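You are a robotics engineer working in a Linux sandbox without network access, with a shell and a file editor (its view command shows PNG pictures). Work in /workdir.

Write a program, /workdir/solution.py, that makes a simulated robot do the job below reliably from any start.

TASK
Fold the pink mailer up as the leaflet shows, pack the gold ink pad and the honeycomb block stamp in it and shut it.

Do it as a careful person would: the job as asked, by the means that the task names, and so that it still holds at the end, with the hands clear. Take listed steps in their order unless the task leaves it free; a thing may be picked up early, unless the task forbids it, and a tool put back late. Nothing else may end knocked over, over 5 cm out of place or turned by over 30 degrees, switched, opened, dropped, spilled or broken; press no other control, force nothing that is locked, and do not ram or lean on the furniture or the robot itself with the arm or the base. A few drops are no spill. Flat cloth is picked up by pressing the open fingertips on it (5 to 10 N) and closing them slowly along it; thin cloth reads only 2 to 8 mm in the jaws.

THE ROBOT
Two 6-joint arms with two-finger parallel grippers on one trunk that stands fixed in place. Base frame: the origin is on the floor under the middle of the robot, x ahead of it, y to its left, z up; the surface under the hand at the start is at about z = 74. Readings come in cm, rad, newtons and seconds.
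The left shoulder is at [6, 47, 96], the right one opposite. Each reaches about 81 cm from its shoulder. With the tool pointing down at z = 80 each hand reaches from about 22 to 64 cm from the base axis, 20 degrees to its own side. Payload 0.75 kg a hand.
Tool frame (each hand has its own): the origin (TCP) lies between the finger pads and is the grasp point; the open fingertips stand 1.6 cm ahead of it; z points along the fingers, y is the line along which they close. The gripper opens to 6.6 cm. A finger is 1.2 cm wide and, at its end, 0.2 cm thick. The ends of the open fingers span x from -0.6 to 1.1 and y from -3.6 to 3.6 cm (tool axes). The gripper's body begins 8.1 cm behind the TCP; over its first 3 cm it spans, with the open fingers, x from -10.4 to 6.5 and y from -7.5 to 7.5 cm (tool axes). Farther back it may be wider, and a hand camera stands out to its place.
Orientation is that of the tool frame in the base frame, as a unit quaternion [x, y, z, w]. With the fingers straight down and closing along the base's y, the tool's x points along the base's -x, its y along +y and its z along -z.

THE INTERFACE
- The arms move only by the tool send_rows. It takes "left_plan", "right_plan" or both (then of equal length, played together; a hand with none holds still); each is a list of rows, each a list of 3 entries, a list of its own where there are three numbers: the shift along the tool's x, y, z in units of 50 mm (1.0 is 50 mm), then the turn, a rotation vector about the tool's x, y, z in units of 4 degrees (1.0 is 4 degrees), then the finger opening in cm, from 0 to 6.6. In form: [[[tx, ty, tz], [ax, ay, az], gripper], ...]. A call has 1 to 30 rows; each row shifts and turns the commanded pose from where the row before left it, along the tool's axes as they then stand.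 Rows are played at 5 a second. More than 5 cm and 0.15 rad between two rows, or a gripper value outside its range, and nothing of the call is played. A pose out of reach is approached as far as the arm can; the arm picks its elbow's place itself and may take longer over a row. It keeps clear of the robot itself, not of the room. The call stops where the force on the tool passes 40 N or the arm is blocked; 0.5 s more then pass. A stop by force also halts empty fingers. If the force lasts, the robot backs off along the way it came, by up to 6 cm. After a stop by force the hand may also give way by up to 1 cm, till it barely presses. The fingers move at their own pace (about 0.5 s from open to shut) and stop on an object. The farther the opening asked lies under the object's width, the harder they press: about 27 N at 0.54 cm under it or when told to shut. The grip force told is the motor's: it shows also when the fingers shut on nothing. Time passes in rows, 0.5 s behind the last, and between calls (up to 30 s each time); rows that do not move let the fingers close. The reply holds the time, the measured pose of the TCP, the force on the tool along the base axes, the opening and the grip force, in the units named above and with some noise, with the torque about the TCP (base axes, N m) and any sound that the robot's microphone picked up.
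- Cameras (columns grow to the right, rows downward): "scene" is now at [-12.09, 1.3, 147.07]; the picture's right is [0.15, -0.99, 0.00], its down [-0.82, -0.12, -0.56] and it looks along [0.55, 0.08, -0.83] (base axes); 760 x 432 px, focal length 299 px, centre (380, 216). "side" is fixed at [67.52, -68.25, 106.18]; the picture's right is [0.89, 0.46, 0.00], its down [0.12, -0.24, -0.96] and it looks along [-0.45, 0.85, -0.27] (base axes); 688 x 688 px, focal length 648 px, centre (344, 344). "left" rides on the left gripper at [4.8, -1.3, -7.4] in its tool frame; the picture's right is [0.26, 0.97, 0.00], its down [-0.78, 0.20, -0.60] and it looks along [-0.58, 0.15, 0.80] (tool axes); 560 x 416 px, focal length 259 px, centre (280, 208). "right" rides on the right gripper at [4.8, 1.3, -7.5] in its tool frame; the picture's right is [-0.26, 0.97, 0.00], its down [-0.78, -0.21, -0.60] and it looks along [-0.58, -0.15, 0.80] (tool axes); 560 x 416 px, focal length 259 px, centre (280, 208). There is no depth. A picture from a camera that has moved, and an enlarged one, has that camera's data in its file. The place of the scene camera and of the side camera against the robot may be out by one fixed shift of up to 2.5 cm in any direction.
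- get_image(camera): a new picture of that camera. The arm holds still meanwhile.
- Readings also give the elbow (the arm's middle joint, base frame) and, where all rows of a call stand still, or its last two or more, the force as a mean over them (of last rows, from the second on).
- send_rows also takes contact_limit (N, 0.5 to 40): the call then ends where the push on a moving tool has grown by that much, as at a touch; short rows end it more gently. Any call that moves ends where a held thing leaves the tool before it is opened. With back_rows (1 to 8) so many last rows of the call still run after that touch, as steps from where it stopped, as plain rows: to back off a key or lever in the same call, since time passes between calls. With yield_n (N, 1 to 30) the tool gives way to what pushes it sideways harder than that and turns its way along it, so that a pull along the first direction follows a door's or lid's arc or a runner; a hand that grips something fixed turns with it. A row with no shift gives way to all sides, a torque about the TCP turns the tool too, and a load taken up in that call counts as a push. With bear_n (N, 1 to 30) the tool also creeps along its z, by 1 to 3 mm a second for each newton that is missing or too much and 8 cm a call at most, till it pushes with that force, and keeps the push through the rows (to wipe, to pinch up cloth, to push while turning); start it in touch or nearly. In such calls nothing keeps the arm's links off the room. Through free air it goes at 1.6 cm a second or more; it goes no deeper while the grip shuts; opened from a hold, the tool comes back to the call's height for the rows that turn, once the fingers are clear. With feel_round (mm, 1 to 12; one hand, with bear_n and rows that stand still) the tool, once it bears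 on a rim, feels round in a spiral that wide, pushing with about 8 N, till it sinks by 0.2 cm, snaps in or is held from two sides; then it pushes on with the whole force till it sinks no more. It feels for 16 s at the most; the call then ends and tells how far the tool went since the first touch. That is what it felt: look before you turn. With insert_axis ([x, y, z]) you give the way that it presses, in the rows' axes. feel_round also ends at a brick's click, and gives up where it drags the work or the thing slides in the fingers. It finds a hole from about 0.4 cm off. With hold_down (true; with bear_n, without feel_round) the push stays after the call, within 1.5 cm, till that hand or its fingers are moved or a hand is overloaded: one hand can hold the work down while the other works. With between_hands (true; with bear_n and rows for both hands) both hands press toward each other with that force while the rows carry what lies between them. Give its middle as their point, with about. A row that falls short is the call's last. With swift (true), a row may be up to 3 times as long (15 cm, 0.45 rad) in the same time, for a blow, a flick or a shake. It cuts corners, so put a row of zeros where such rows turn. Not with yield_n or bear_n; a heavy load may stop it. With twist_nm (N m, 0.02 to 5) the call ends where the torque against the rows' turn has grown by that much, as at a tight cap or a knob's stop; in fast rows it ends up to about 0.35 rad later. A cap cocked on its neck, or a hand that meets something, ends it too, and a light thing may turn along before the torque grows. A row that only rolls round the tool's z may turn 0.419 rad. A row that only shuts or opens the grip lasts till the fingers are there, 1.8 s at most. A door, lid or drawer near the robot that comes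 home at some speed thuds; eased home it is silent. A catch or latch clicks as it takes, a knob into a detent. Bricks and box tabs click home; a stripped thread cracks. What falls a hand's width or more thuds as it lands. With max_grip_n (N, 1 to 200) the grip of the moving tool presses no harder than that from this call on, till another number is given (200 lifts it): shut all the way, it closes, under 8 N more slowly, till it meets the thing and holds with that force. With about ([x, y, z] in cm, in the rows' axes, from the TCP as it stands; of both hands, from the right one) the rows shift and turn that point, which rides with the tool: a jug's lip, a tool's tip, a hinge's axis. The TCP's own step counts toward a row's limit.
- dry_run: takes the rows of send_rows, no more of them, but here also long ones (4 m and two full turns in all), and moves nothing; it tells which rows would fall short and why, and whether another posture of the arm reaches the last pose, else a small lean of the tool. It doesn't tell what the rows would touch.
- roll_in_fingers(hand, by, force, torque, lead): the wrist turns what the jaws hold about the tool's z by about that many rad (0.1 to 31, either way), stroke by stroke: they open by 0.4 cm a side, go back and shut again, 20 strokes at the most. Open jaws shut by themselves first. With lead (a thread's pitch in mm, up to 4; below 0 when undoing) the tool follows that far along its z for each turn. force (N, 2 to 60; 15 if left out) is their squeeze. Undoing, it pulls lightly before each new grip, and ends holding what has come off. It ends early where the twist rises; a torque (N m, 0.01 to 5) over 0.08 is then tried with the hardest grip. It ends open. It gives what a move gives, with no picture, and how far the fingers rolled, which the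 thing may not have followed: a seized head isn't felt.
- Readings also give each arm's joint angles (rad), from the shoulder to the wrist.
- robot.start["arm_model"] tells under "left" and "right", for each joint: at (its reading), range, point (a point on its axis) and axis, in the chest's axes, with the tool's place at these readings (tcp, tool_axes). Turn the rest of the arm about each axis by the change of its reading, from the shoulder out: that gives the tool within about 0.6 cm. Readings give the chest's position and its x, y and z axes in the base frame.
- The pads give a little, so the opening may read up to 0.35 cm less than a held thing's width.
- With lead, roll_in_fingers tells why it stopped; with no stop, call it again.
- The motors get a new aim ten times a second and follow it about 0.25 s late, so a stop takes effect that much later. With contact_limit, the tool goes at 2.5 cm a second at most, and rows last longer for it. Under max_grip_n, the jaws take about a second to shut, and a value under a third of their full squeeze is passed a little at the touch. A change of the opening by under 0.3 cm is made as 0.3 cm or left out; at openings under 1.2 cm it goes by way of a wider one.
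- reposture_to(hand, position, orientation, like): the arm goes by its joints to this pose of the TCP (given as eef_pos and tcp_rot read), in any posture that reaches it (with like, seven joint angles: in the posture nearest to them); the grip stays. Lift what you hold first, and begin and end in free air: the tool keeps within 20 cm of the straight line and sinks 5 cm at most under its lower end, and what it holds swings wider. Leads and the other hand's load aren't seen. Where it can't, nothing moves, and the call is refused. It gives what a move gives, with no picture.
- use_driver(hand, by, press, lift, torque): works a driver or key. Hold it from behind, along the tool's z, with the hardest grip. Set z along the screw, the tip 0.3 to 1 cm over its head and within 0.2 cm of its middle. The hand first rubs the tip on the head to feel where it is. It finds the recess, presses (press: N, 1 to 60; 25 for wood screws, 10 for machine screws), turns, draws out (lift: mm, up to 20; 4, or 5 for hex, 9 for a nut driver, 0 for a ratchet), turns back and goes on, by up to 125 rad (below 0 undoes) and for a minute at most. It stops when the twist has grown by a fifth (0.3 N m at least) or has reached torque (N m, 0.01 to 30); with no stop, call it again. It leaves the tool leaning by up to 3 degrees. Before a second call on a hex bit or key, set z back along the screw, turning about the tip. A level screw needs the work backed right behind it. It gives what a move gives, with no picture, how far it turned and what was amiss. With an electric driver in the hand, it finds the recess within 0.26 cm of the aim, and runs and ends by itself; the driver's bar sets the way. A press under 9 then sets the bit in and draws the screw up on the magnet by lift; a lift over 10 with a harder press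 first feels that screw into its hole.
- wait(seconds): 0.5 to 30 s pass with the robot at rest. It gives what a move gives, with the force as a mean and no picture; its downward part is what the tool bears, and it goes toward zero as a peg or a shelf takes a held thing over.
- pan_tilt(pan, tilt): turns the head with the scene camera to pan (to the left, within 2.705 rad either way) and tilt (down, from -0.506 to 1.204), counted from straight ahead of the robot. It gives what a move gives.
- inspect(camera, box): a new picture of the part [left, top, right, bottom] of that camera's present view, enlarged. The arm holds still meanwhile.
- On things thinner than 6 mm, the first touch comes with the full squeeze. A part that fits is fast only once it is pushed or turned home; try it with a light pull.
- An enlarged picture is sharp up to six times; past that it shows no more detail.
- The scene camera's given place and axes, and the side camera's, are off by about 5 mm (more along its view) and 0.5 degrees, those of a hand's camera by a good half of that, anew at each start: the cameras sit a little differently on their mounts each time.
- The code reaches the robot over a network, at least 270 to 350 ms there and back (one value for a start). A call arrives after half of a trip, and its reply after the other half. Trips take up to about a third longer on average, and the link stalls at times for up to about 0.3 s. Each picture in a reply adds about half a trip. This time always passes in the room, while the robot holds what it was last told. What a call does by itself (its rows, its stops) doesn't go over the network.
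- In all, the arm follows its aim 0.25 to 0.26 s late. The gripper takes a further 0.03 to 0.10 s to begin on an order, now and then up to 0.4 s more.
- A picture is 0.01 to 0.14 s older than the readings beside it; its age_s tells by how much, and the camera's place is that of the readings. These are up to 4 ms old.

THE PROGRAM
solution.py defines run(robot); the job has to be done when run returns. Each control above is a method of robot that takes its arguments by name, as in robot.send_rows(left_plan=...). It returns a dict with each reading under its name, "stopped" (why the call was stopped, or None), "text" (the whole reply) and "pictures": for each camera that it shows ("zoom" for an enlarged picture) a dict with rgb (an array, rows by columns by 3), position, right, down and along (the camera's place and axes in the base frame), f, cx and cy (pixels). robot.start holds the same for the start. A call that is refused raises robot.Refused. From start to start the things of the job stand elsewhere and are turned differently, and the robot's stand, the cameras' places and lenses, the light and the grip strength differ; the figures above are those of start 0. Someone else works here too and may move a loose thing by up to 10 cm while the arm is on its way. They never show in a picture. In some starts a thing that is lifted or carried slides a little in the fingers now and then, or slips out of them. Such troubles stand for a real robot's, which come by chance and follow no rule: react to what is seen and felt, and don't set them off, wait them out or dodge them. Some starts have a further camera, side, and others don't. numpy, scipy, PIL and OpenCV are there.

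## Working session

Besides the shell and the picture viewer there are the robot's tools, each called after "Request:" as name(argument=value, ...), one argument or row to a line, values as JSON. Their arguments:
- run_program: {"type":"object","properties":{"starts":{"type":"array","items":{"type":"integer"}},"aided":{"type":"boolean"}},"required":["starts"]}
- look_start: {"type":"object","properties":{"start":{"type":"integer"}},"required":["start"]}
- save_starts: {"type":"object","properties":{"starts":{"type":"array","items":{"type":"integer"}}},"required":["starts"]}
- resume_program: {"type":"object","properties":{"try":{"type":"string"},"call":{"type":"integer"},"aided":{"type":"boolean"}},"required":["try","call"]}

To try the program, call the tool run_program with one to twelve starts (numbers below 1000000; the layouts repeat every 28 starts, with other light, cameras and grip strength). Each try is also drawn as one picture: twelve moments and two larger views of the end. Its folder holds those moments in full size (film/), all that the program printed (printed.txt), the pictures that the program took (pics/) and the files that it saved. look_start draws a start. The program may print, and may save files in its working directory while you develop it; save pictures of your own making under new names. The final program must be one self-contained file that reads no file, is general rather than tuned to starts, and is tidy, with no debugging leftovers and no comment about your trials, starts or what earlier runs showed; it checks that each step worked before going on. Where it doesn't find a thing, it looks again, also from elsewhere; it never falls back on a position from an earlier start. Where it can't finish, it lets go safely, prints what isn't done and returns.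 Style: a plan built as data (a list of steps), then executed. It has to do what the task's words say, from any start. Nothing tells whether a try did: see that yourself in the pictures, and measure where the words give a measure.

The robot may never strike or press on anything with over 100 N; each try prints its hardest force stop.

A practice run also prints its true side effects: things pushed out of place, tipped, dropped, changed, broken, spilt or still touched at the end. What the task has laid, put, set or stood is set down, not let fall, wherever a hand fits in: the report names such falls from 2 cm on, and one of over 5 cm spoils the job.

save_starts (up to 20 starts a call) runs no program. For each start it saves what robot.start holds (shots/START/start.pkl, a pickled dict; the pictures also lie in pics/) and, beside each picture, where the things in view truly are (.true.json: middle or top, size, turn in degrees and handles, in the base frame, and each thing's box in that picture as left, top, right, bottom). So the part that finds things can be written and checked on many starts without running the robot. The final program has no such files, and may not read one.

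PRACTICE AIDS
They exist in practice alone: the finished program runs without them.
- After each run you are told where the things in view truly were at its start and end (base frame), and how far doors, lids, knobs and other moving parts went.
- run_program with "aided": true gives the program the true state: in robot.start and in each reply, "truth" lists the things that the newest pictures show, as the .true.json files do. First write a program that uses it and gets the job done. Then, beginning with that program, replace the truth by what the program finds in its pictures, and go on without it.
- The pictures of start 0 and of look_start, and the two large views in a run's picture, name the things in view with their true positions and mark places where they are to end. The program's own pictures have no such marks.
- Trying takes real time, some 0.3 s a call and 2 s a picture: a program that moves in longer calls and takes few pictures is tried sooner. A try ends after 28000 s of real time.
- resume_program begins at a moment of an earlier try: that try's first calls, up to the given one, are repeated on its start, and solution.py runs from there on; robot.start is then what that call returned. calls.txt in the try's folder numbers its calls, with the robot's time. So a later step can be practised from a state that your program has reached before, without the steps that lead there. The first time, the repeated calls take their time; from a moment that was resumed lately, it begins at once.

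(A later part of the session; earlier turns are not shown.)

```bash
cd /workdir; ls dev runs | head -100; wc -l dev/*.py
```

```text
dev:
a1.png
a2.png
build.sh
c1.py
c2.py
clear.py
e1.py
e2.py
e3.py
e4.py
e5.py
fits.pkl
geom.py
hooks.py
kin.py
lib0.py
m1.png
m2.png
mont.py
p1_motion.py
p2_vision.py
p3_job.py
summ.py
t1.py
t2.py
t3.py
t4.py
t5.py
t6.py
t7.py
t8.py
t9.py
vis0.py
x1.py
x2.py
x3.py
x4.py
x5.py
x6.py

runs:
003_start26
004_start26
005_start26
006_start26
007_start26
008_start14
008_start26
008_start6
009_start3
010_start3
011_start3
012_start3
013_start3
014_start3
015_start3
016_start3
017_start3
018_start3
019_start3
020_start3
021_start3
022_start3
023_start3
024_start3
025_start3
026_start3
027_start3
028_start3
029_start3
    4 dev/c1.py
    5 dev/c2.py
   40 dev/clear.py
   33 dev/e1.py
   16 dev/e2.py
   22 dev/e3.py
   31 dev/e4.py
   23 dev/e5.py
   18 dev/geom.py
   98 dev/hooks.py
   24 dev/kin.py
   89 dev/lib0.py
   14 dev/mont.py
  247 dev/p1_motion.py
  255 dev/p2_vision.py
  259 dev/p3_job.py
   13 dev/summ.py
    7 dev/t1.py
   11 dev/t2.py
   19 dev/t3.py
   31 dev/t4.py
   32 dev/t5.py
   22 dev/t6.py
   22 dev/t7.py
   17 dev/t8.py
   14 dev/t9.py
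   83 dev/vis0.py
   16 dev/x1.py
   17 dev/x2.py
   17 dev/x3.py
   11 dev/x4.py
    9 dev/x5.py
   11 dev/x6.py
 1530 total
```

```bash
cd /workdir/dev; cat p1_motion.py; cat p3_job.py
```

```text
import re
from collections import namedtuple

import cv2
import numpy as np
from scipy.ndimage import map_coordinates
from scipy.optimize import least_squares, minimize
from scipy.spatial.transform import Rotation

TABLE = 74.0                    # height of the table top (all lengths in cm)
TIP = 1.6                       # fingertips ahead of the TCP
OPEN = 6.6                      # widest opening of a gripper
UP = np.array([0.0, 0.0, 1.0])
JOINTS = [0, 1, 3, 4, 5, 6]     # the six moving joints among the seven that are read
JOINT_LAG = np.radians([0.28, 0.45, 0.5, 0.4, 0.3, 0.4])        # how far friction holds a joint back
JOINT_STIFFNESS = np.array([160.0, 260.0, 180.0, 40.0, 40.0, 15.0])  # N m per rad


class Failed(Exception):
    """A step did not get its result."""


# ---------------------------------------------------------------- geometry

def turn(vector):
    """Rotation matrix of a rotation vector (rad)."""
    return cv2.Rodrigues(np.asarray(vector, float))[0]


def turn_vector(matrix):
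    return Rotation.from_matrix(matrix).as_rotvec()


def about(axis, degrees):
    return turn(np.eye(3)["xyz".index(axis)] * np.radians(degrees))


def polar(radius, degrees):
    return radius * np.cos(np.radians(degrees)), radius * np.sin(np.radians(degrees))


def pointing(azimuth, tilt, roll=0.0):
    """Tool axes with the fingers leaning from straight down toward an azimuth; at roll 0 they close level."""
    return about("z", azimuth) @ about("y", 180 - tilt) @ about("z", roll)


class Frame(namedtuple("Frame", "x y yaw")):
    """A place on the table: origin and turn (degrees) in the base frame."""

    @property
    def axes(self):
        return about("z", self.yaw)

    def world(self, points):
        return np.asarray(points, float) @ self.axes.T + [self.x, self.y, TABLE]

    def local(self, points):
        return (np.asarray(points, float) - [self.x, self.y, TABLE]) @ self.axes


# Where a hand is to be: TCP, tool axes, opening, and the force (N) that it is to put on what it touches.
Goal = namedtuple("Goal", "position axes opening push")


def goal(frame, point, axes, opening=0.0, finger=0, push=(0, 0, 0)):
    """The goal that puts a fingertip (-1, +1, or 0 for midway between the two) on a point of a frame."""
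    axes = frame.axes @ axes
    return Goal(frame.world(point) - axes @ [0, finger * opening / 2, TIP], axes, opening,
                frame.axes @ np.asarray(push, float))


# ---------------------------------------------------------------- arms

class Arm:
    """One arm's kinematics. True joint angles are the read ones plus `offset`."""

    def __init__(self, name, start):
        model = start["arm_model"][name]
        chest = np.array(start["chest position"])
        self.name = name
        self.side = 1 if name == "right" else -1
        self.rest = np.array(model["at"])[JOINTS]
        self.limits = np.array(model["range"])[JOINTS] + [0.06, -0.06]
        self.points = np.array(model["point"])[JOINTS] + chest
        self.joint_axes = np.array([a / np.linalg.norm(a) for a in np.array(model["axis"])[JOINTS]])
        self.tcp = np.array(model["tcp"]) + chest
        self.tool = Rotation.from_matrix(np.array(model["tool_axes"]).T).as_matrix()
        self.offset = np.zeros(6)
        self.mount = np.zeros(6)
        self.read(start)
        self.opening = float(np.clip(self.width, 0, OPEN))
        self.restart()

    def read(self, reply):
        self.angles = np.array(reply[self.name + "_joint angles"])[JOINTS]
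        self.reading = (np.array(reply[self.name + "_eef_pos"], float),
                        Rotation.from_quat(reply[self.name + "_tcp_rot"]).as_matrix())
        self.width = reply[self.name + "_gripper_width"]
        self.force = np.array(reply[self.name + "_wrist_force"])

    def restart(self):
        """Go on from where the arm is, as the robot does after a stop."""
        self.command = self.reading
        self.target = self.angles + self.offset
        self.lead = np.zeros(6)
        self.push = np.zeros(3)

    def forward(self, angles):
        """TCP, tool axes and Jacobian."""
        axes, shift, points, lines = np.eye(3), np.zeros(3), [], []
        for point, axis, change in zip(self.points, self.joint_axes, angles - self.rest):
            points.append(axes @ point + shift)
            lines.append(axes @ axis)
            step = turn(lines[-1] * change)
            axes, shift = step @ axes, step @ (shift - points[-1]) + points[-1]
        tcp, lines = axes @ self.tcp + shift, np.array(lines)
        return tcp, axes @ self.tool, np.vstack([np.cross(lines, tcp - points).T, lines.T])

    def inverse(self, position, axes, angles):
        """Joint angles near the given ones for a pose, and by how much (cm) they miss it."""
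        weight = np.array([1, 1, 1, 12, 12, 12])
        for _ in range(80):
            tcp, tool, jacobian = self.forward(angles)
            error = np.r_[position - tcp, turn_vector(axes @ tool.T)] * weight
            if np.linalg.norm(error) < 0.01:
                break
            jacobian = jacobian * weight[:, None]
            step = np.linalg.solve(jacobian.T @ jacobian + 0.2 * np.eye(6), jacobian.T @ error)
            angles = np.clip(angles + step * min(1, 0.3 / np.abs(step).max()), *self.limits.T)
        return angles, np.linalg.norm(error)

    def posture(self, aim):
        """Joint angles for a goal with the wrist bent the usual way, or None if it is out of reach."""
        heading = np.arctan2(*(aim.position - self.points[0])[1::-1]) * self.joint_axes[0, 2]
        for roll in (0, -2, 2):
            angles, miss = self.inverse(aim.position, aim.axes, np.array([heading, 0.4, 1.6, 0, 1.0, roll]))
            if miss < 0.05 and angles[4] > 0:
                return angles
        return None

    def pose(self):
        """The true TCP and tool axes."""
        return self.forward(self.angles + self.offset)[:2]

    def fingertip(self, finger=0):
        position, axes = self.pose()
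        return position + axes @ [0, finger * self.width / 2, TIP]

    def aim(self):
        """The goal that the hand was last given."""
        return Goal(*self.forward(self.target)[:2], self.opening, self.push)

    def row(self, angles, opening, push):
        """The row that leads to true joint angles, allowing for joint friction and for a push."""
        change = angles - self.target
        self.lead = np.clip(self.lead + 3 * change, -JOINT_LAG, JOINT_LAG)
        self.target, self.opening, self.push = angles, opening, push
        give = self.forward(angles)[2][:3].T @ push / 100 / JOINT_STIFFNESS
        position, axes, _ = self.forward(angles - self.offset + self.lead + give)
        shift = self.command[1].T @ (position - self.command[0])
        rotation = turn_vector(self.command[1].T @ axes)
        shift *= min(1, 4.9 / max(np.linalg.norm(shift), 1e-9))
        rotation *= min(1, 0.148 / max(np.linalg.norm(rotation), 1e-9))
        self.command = (self.command[0] + self.command[1] @ shift, self.command[1] @ turn(rotation))
        return [(shift / 5).tolist(), (np.degrees(rotation) / 4).tolist(), float(np.clip(opening, 0, OPEN))]


class Rig:
    """Moves the arms through goals."""

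    def __init__(self, robot):
        self.robot = robot
        self.left, self.right = Arm("left", robot.start), Arm("right", robot.start)
        self.arms = (self.left, self.right)
        self.heard = ""

    def arm(self, side):
        return self.right if side > 0 else self.left

    def take(self, reply):
        for arm in self.arms:
            arm.read(reply)
        self.heard += reply["text"]
        return reply

    def play(self, tracks, carrying=False, **options):
        """Play lists of (joint angles, opening, push), one list per arm, all of one length."""
        done, length = 0, len(next(iter(tracks.values())))
        while done < length:
            before = {arm: dict(vars(arm)) for arm in tracks}
            plans = {arm.name + "_plan": [arm.row(*entry) for entry in track[done:done + 30]]
                     for arm, track in tracks.items()}
            forecast = self.robot.dry_run(**plans)["text"]
            if "short" in forecast or "every row is in reach" not in forecast:
                for arm in tracks:
                    vars(arm).update(before[arm])
                raise Failed(forecast)
            stop = self.take(self.robot.send_rows(**plans, **options))["stopped"]
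            if stop:
                for arm in tracks:
                    arm.restart()
                if carrying or "left the tool" not in stop:
                    raise Failed(stop)
            done += int(re.search(r"row (\d+)", stop).group(1)) if stop else 30

    def move(self, paths, speed=8.0, **options):
        """Take each hand along straight lines through its goals, in step with the other (speed in cm/s)."""
        last = {arm: arm.aim() for arm in paths}
        angles = {arm: arm.target for arm in paths}
        tracks = {arm: [] for arm in paths}
        for index in range(max(map(len, paths.values()))):
            aims = {arm: path[min(index, len(path) - 1)] for arm, path in paths.items()}
            turns = {arm: turn_vector(last[arm].axes.T @ aims[arm].axes) for arm in paths}
            rows = int(np.ceil(max(max(np.linalg.norm(aims[arm].position - last[arm].position) * 5 / speed,
                                       np.linalg.norm(turns[arm]) / 0.11,
                                       np.linalg.norm(aims[arm].push - last[arm].push) / 5,
                                       abs(aims[arm].opening - last[arm].opening) * 2 / speed, 1)
                                   for arm in paths) - 0.01))
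            for arm in paths:
                a, b = last[arm], aims[arm]
                for part in np.arange(1, rows + 1) / rows:
                    angles[arm], miss = arm.inverse(a.position + part * (b.position - a.position),
                                                    a.axes @ turn(part * turns[arm]), angles[arm])
                    if miss > 0.3:
                        raise Failed(f"the {arm.name} hand cannot reach {np.round(b.position)}")
                    tracks[arm].append((angles[arm], a.opening + part * (b.opening - a.opening),
                                        a.push + part * (b.push - a.push)))
            last = aims
        self.play(tracks, **options)

    def swing(self, aims):
        """Take hands through free air to their goals, joint by joint."""
        ends = {arm: arm.posture(aim) for arm, aim in aims.items()}
        rows = 1
        for arm, end in ends.items():
            if end is None:
                raise Failed(f"the {arm.name} hand cannot reach {np.round(aims[arm].position)}")
            for part in np.linspace(0, 1, 5):
                rate = arm.forward(arm.target + part * (end - arm.target))[2] @ (end - arm.target)
                rows = max(rows, np.linalg.norm(rate[:3]) / 3.5, np.linalg.norm(rate[3:]) / 0.12,
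                           np.abs(end - arm.target).max() / 0.15)
        parts = np.linspace(0, 1, int(np.ceil(rows)) + 1)[1:]
        self.play({arm: [(arm.target + part * (end - arm.target), aims[arm].opening, np.zeros(3)) for part in parts]
                   for arm, end in ends.items()})

    def pause(self, seconds=0.5):
        self.take(self.robot.wait(seconds=seconds))


# ---------------------------------------------------------------- the job

HEAD_TILT = 0.95
FLAT_PLACE = Frame(27.0, 0.0, -90.0)      # the flat blank lies clear of the leaflet here
HALF_WAY = Frame(37.0, 0.0, -90.0)
WORK_PLACE = Frame(41.0, 0.0, -90.0)      # with its lid up it stands clear of the robot's deck here
ROOM = Frame(0.0, 0.0, 0.0)

# Looks at the blank for the calibration, as the right hand takes them:
# azimuth, tilt and roll of the tool, the point looked at (mailer's frame) and the TCP's height over it.
CALIBRATION_LOOKS = [(60, 10, 0, (3, 5), 22), (90, 35, 0, (2, 4), 11), (90, 30, -90, (6, 10), 13),
                     (30, 20, 0, (4, 10), 13), (90, 30, 90, (6, 2), 14), (125, 25, 0, (4, 6), 14),
                     (90, 10, 150, (12, 5), 15), (80, 10, -130, (12, 5), 15)]


class Job:
    def __init__(self, robot):
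        self.robot = robot
        self.rig = Rig(robot)
        self.overview = None              # the scene camera, not enlarged
        self.scene_error = np.zeros(6)
        self.frame = None                 # where the mailer is
        self.views, self.places = [], []

    # ------------------------------------------------ moving

    def at(self, side, x, y, z, azimuth, tilt, roll=0.0, opening=0.0, finger=0, push=(0, 0, 0), nod=0.0):
        """A goal in the mailer's frame, given for its right side and mirrored for the left."""
        axes = pointing(azimuth if side > 0 else 180 - azimuth, tilt, side * roll) @ about("y", nod)
        return goal(self.frame, (side * x, y, z), axes, opening, side * finger, np.multiply(push, (side, 1, 1)))

    def rise(self, arms, height):
        paths = {}
        for arm in arms:
            aim = arm.aim()
            paths[arm] = [aim._replace(position=aim.position + UP * max(0, TABLE + height - aim.position[2]),
                                       push=np.zeros(3))]
        self.rig.move(paths, 12)

    def park(self, arms=None, height=14):
        arms = arms or self.rig.arms
        self.rise(arms, height)
        self.rig.swing({arm: goal(ROOM, (30, -arm.side * 38, 22), pointing(arm.side * 60, 10), arm.opening)
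                        for arm in arms})

    # ------------------------------------------------ looking

    def scene(self, corners):
        """An enlarged scene picture that holds these points: its colours and the camera as told."""
        pixels = self.overview.moved(self.scene_error, self.overview.position).project(corners)
        size = 2 * self.overview.centre
        middle = (pixels.min(0) + pixels.max(0)) / 2
        half = min((np.ptp(pixels, axis=0) / size).max(), 1) * size / 2
        middle = np.clip(middle, half, size - half)
        box = [int(v) for v in np.r_[middle - half, middle + half]]
        picture = self.robot.inspect(camera="scene", box=box)["pictures"]["zoom"]
        return Colours(picture["rgb"]), Camera.of(picture)

    def find_blank(self):
        """Find the flat blank with the scene camera and keep the view for the calibration."""
        colours, told = self.scene(ROOM.world([(15, -45, 0), (15, 45, 0), (70, 0, 0)]))
        frame = search_blank(colours, told.moved(self.scene_error, told.position))
        if frame is None:
            raise Failed("the flat mailer is not to be seen")
        colours, told = self.scene(frame.world(lifted(OUTLINE * 1.15, 0)))
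        sighting = match_blank(colours, told.moved(self.scene_error, told.position), frame, frame.world((0, 0, 0)),
                               np.array([1, 1, 1.5, 0.01, 0.01, 0.04]))
        if sighting is None:
            raise Failed("the mailer's outline is not clear")
        self.places.append(frame)
        self.views.append(View(None, None, told, sighting, len(self.places) - 1))
        self.refit()

    def refit(self):
        self.scene_error, self.places, self.rest = calibrate(self.rig.arms, self.views, self.places)
        self.frame = self.places[-1]

    def look_by_hand(self, arm, looks):
        for azimuth, tilt, roll, point, height in looks:
            axes = pointing(arm.side * azimuth, tilt, arm.side * roll)
            sight = axes @ [-0.35, 0, 0.93]
            position = self.frame.world((arm.side * point[0], point[1], 0)) + sight * height / sight[2]
            position[0] = np.clip(position[0], 27, 46)
            while arm.posture(Goal(position, axes, OPEN, np.zeros(3))) is None and arm.side * position[1] > -30:
                position[1] -= 2 * arm.side
            self.rig.swing({arm: Goal(position, axes, OPEN, np.zeros(3))})
            self.rig.pause()
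            picture = self.robot.get_image(camera=arm.name)["pictures"][arm.name]
            told = Camera.of(picture)
            sighting = match_blank(Colours(picture["rgb"]), hand_camera(arm, arm.angles, told, arm.offset, arm.mount),
                                   self.frame, arm.pose()[0], np.array([1.5, 1.5, 0.7, 0.05, 0.05, 0.05]))
            if sighting is not None:
                self.views.append(View(arm, arm.angles, told, sighting, len(self.places) - 1))
        self.park([arm])
        self.refit()

    # ------------------------------------------------ steps

    def get_ready(self):
        self.park()
        self.robot.pan_tilt(pan=0.0, tilt=HEAD_TILT)
        self.overview = Camera.of(self.robot.get_image(camera="scene")["pictures"]["scene"])

    def calibrate_hands(self):
        self.find_blank()
        for arm in self.rig.arms:
            self.look_by_hand(arm, CALIBRATION_LOOKS)

    def slide(self, spots, places, force=7):
        """Press both hands on the mailer and slide it through places."""
        def hands(frame, z, push):
            return {arm: goal(frame, (arm.side * spots[0], spots[1], z), frame.axes.T @ pointing(arm.side * 70, 30),
                              push=(0, 0, -push)) for arm in self.rig.arms}

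        start = self.frame
        self.rig.swing(hands(start, 10, 0))
        stages = [hands(start, 2, 0), hands(start, 0.6, 0), hands(start, 0.6, force)]
        for place in places:
            stages += [hands(Frame(*(np.array(start) + part * np.subtract(place, start))), 0.6, force)
                       for part in (0.25, 0.5, 0.75, 1)]
            start = place
        stages += [hands(start, 0.6, 0), hands(start, 3, 0)]
        self.rig.move({arm: [stage[arm] for stage in stages] for arm in self.rig.arms}, 5)
        self.frame = start
        self.park()

    def square_blank(self):
        self.slide((12, 9), [self.frame._replace(x=min(self.frame.x, FLAT_PLACE.x + 2)), FLAT_PLACE])
        self.find_blank()

    def go(self, side, goals, speed=5):
        self.rig.move({self.rig.arm(side): goals}, speed)

    def hold(self, side, x, y, azimuth, tilt, roll=0.0, opening=OPEN, force=18):
        """Press the mailer's bottom onto the table with both fingertips."""
        def spot(z, push=0):
            return self.at(side, x, y, z, azimuth, tilt, roll, opening, push=(0, 0, -push))

        self.rig.swing({self.rig.arm(side): spot(12)})
        self.go(side, [spot(2), spot(CARD + 0.6 * np.sin(np.radians(tilt)), force)], 8)

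    def drag(self, side, place):
        """Take the mailer to a place with the hand that presses on it."""
        start, aim = self.frame, self.rig.arm(side).aim()
        point, axes = start.local(aim.position), start.axes.T @ aim.axes
        way = np.r_[np.subtract(place, start)[:2], 0]
        push = 4 * way / max(np.linalg.norm(way), 2) - 10 * UP
        steps = [Frame(*(start + part * np.subtract(place, start))) for part in (0.25, 0.5, 0.75, 1)]
        self.go(side, [Goal(step.world(point), step.axes @ axes, aim.opening, push) for step in steps], 4)
        self.frame = place

    def pry(self, side, y, edge, crease, degrees):
        """Catch a flat flap's edge with one fingertip and carry it up, so that it stays a little raised."""
        def tip(x, z):
            return self.at(side, x, y, z, 180, 8, 90, 5, -1)

        self.rig.swing({self.rig.arm(side): tip(edge + 2, 8)})
        self.go(side, [tip(edge + 1.4, 2), tip(edge + 0.9, -0.25)], 6)
        self.go(side, [tip(edge - 1, -0.25)], 2)
        self.go(side, [tip(edge - 1, 0.9)], 1)
        arc = [np.add(polar(edge - crease - 1, angle), (crease, 0.4)) for angle in np.linspace(20, degrees, 4)]
        self.go(side, [tip(*point) for point in arc], 3)
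        self.go(side, [tip(edge + 2, arc[-1][1])], 8)

    def wall_finger(self, end, x, angle, force=0.0, opening=4.5, yaw=0.0):
        """The right hand with a finger behind the front (-1) or back (+1) wall, and one before it."""
        y, z = polar(np.interp(angle, (90, 130), (4.4, 4.8)), angle)
        roll = 90 - end * np.interp(angle, (20, 90, 160), (0, 90, 90))
        push = polar(force, angle + 90)
        return self.at(1, x, end * (HALF_WIDTH + y), z + np.interp(angle, (0, 15, 90), (0.15, 0.4, 0.2)),
                       180 + end * yaw, np.interp(angle, (0, 20, 110, 160), (45, 52, 52, 35)), roll, opening, -1,
                       (0, end * push[0], push[1]))

    def lift_wall(self, end):
        """Slip a finger under the raised ear and lift its wall, which then stays half way up."""
        self.rig.swing({self.rig.right: self.wall_finger(end, 17, 40)})
        self.go(1, [self.wall_finger(end, 16.5, 0), self.wall_finger(end, 11, 0)], 7)
        self.go(1, [self.wall_finger(end, 8.2, 0)], 3)
        self.go(1, [self.wall_finger(end, 8.2, angle, 2.5 + 0.055 * angle) for angle in np.linspace(10, 92, 8)], 4)
        self.go(1, [self.wall_finger(end, 8.8, angle) for angle in (80, 60, 40, 25)]
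                + [self.wall_finger(end, 17, 25)], 7)

    def flatten_ear(self, end):
        """Bring a half raised wall upright between the fingers and press its ear flat, or it would dig in."""
        self.rig.swing({self.rig.right: self.wall_finger(end, 17, 40)})
        self.go(1, [self.wall_finger(end, 16.5, 25), self.wall_finger(end, 7.2, 25)], 6)
        self.go(1, [self.wall_finger(end, 7.2, angle, force, opening, yaw) for angle, force, opening, yaw in [
            (50, 2, 4.5, 0), (65, 3, 4.5, 0), (80, 4, 4.5, 0), (86, 4, 0.7, 0), (86, 4, 0.7, 26), (86, 4, 0.7, 0)]], 4)

    def wall_grip(self, angle, opening, push=(0, 0, 0)):
        """The right hand with the back wall between its fingers."""
        y, z = polar(4.4, angle)
        axes = about("x", np.interp(angle, (90, 125, 170), (0, 28, 25))) @ pointing(180, 50)
        return goal(self.frame, (7.0, HALF_WIDTH + y, z + 0.15), axes, opening, push=push)

    def crease_back_wall(self):
        self.go(1, [self.wall_grip(88, 0, (0, -4, 0))] * 5)
        self.go(1, [self.wall_grip(100, 0, (0, -5, -6)), self.wall_grip(114, 0, (0, -3, -17))], 3)
        aim = self.rig.left.aim()._replace(push=np.zeros(3))
        self.go(-1, [aim._replace(position=aim.position + self.frame.axes @ shift)
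                     for shift in ([0, 0, 0.3], [0, -1, 1.5], [-24, 0, 3])], 10)
        for angle, opening in ((125, 0), (135, 0), (145, 0), (155, 1.0), (166, 1.2)):
            self.go(1, [self.wall_grip(angle, opening, (0, -1.5, -16))], 3)
        self.go(1, [self.wall_grip(145, 1.2), self.wall_grip(120, 2), self.wall_grip(90, 4.5),
                    self.wall_finger(1, 8, 70), self.wall_finger(1, 17, 70)], 5)

    def crease_front_wall(self):
        self.go(1, [self.wall_finger(-1, 7.5, angle, force, opening, yaw) for angle, force, opening, yaw in [
            (100, 6, 0.8, 10), (110, 7, 1.5, 5), (125, 9, 4.5, 0), (140, 10, 4.5, 0), (155, 11, 4.5, 0),
            (168, 12, 4.5, 0)]], 4)
        self.go(1, [self.wall_finger(-1, 7.8, angle) for angle in (150, 130, 110, 90, 65)]
                + [self.wall_finger(-1, 17, 65)], 6)

    def ear_finger(self, side, end, wall, angle, force=0.0):
        """A hand with its shut fingers on the outside of an ear."""
        name = "back" if end > 0 else "front"
        axes, shift = hinged({name: wall, (name + " ear", 1): angle})[name + " ear", 1]
        azimuth = np.interp(angle, (50, 130), (180, 150)) if end > 0 else 180
        return self.at(side, *(axes @ [EAR_X + 4.2, end * (HALF_WIDTH + 3), -0.3] + shift), azimuth,
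                       np.interp(angle, (50, 130), (45, 33)), push=force * axes[:, 2])

    def fold_ear(self, side, end, wall):
        start = self.ear_finger(side, end, wall, -50)
        outside = start._replace(position=start.position + self.frame.axes @ [4 * side, 0, 1])
        self.rig.swing({self.rig.arm(side): outside._replace(position=outside.position + 4 * UP)})
        self.go(side, [outside, start], 7)
        self.go(side, [self.ear_finger(side, end, np.interp(angle, (0, 40), (wall, wall + 8)), angle, 1 + angle / 70)
                       for angle in np.linspace(-25, 150, 12)], 5)
        self.go(side, [self.ear_finger(side, end, wall, angle) for angle in (120, 90, 60, 40)], 7)
        self.rise([self.rig.arm(side)], 12)

    def roll_fingers(self, side, outer, inner, force=0.0):
        """A hand with one fingertip outside the outer wall and one on the inner wall (degrees folded)."""
        places = hinged({("outer", 1): outer, ("top", 1): inner / 2, ("inner", 1): inner / 2})
        low = places["outer", 1][0] @ [HALF_LENGTH + np.interp(inner, (90, 150), (4.4, 2.8)), 0, -0.1]
        high = places["inner", 1][0] @ [INNER_X + np.interp(inner, (40, 100), (4.2, 3.2)), 0, -0.1]
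        low, high = low + places["outer", 1][1], high + places["inner", 1][1]
        tilt = np.degrees(np.arctan2(high[2] - low[2], low[0] - high[0]))
        return self.at(side, *high, 180, np.clip(tilt, 0, np.interp(outer, (35, 80), (6, 22))), -90, min(np.linalg.norm(high - low), OPEN), -1, nod=8)

    def raise_side(self, side):
        """Catch a side flap's edge and carry it up, so that it stays half raised."""
        def tip(x, z, tilt=8):
            return self.at(side, x, 0, z, 180, tilt, 90, 5, -1)

        def on_edge(angle):
            axes, shift = hinged({("outer", 1): angle, ("top", 1): 0.28 * angle, ("inner", 1): 0.28 * angle})["inner", 1]
            x, _, z = axes @ [SIDE_END - np.interp(angle, (0, 40), (1, 1.5)), 0, 0.1] + shift
            return tip(x, z, np.interp(angle, (5, 40), (8, 25)))

        self.rig.swing({self.rig.arm(side): tip(SIDE_END + 2, 8)})
        self.go(side, [tip(SIDE_END + 1.4, 2), tip(SIDE_END + 0.9, -0.25)], 6)
        self.go(side, [tip(SIDE_END - 1, -0.25)], 2)
        self.go(side, [tip(SIDE_END - 1, 0.9)], 1)
        self.go(side, [on_edge(angle) for angle in np.linspace(8, 40, 5)], 3)
        self.go(side, [on_edge(angle) for angle in np.linspace(48, 80, 5)], 5)
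        self.go(side, [tip(12, 14, 25), tip(20, 15, 25)], 8)
```

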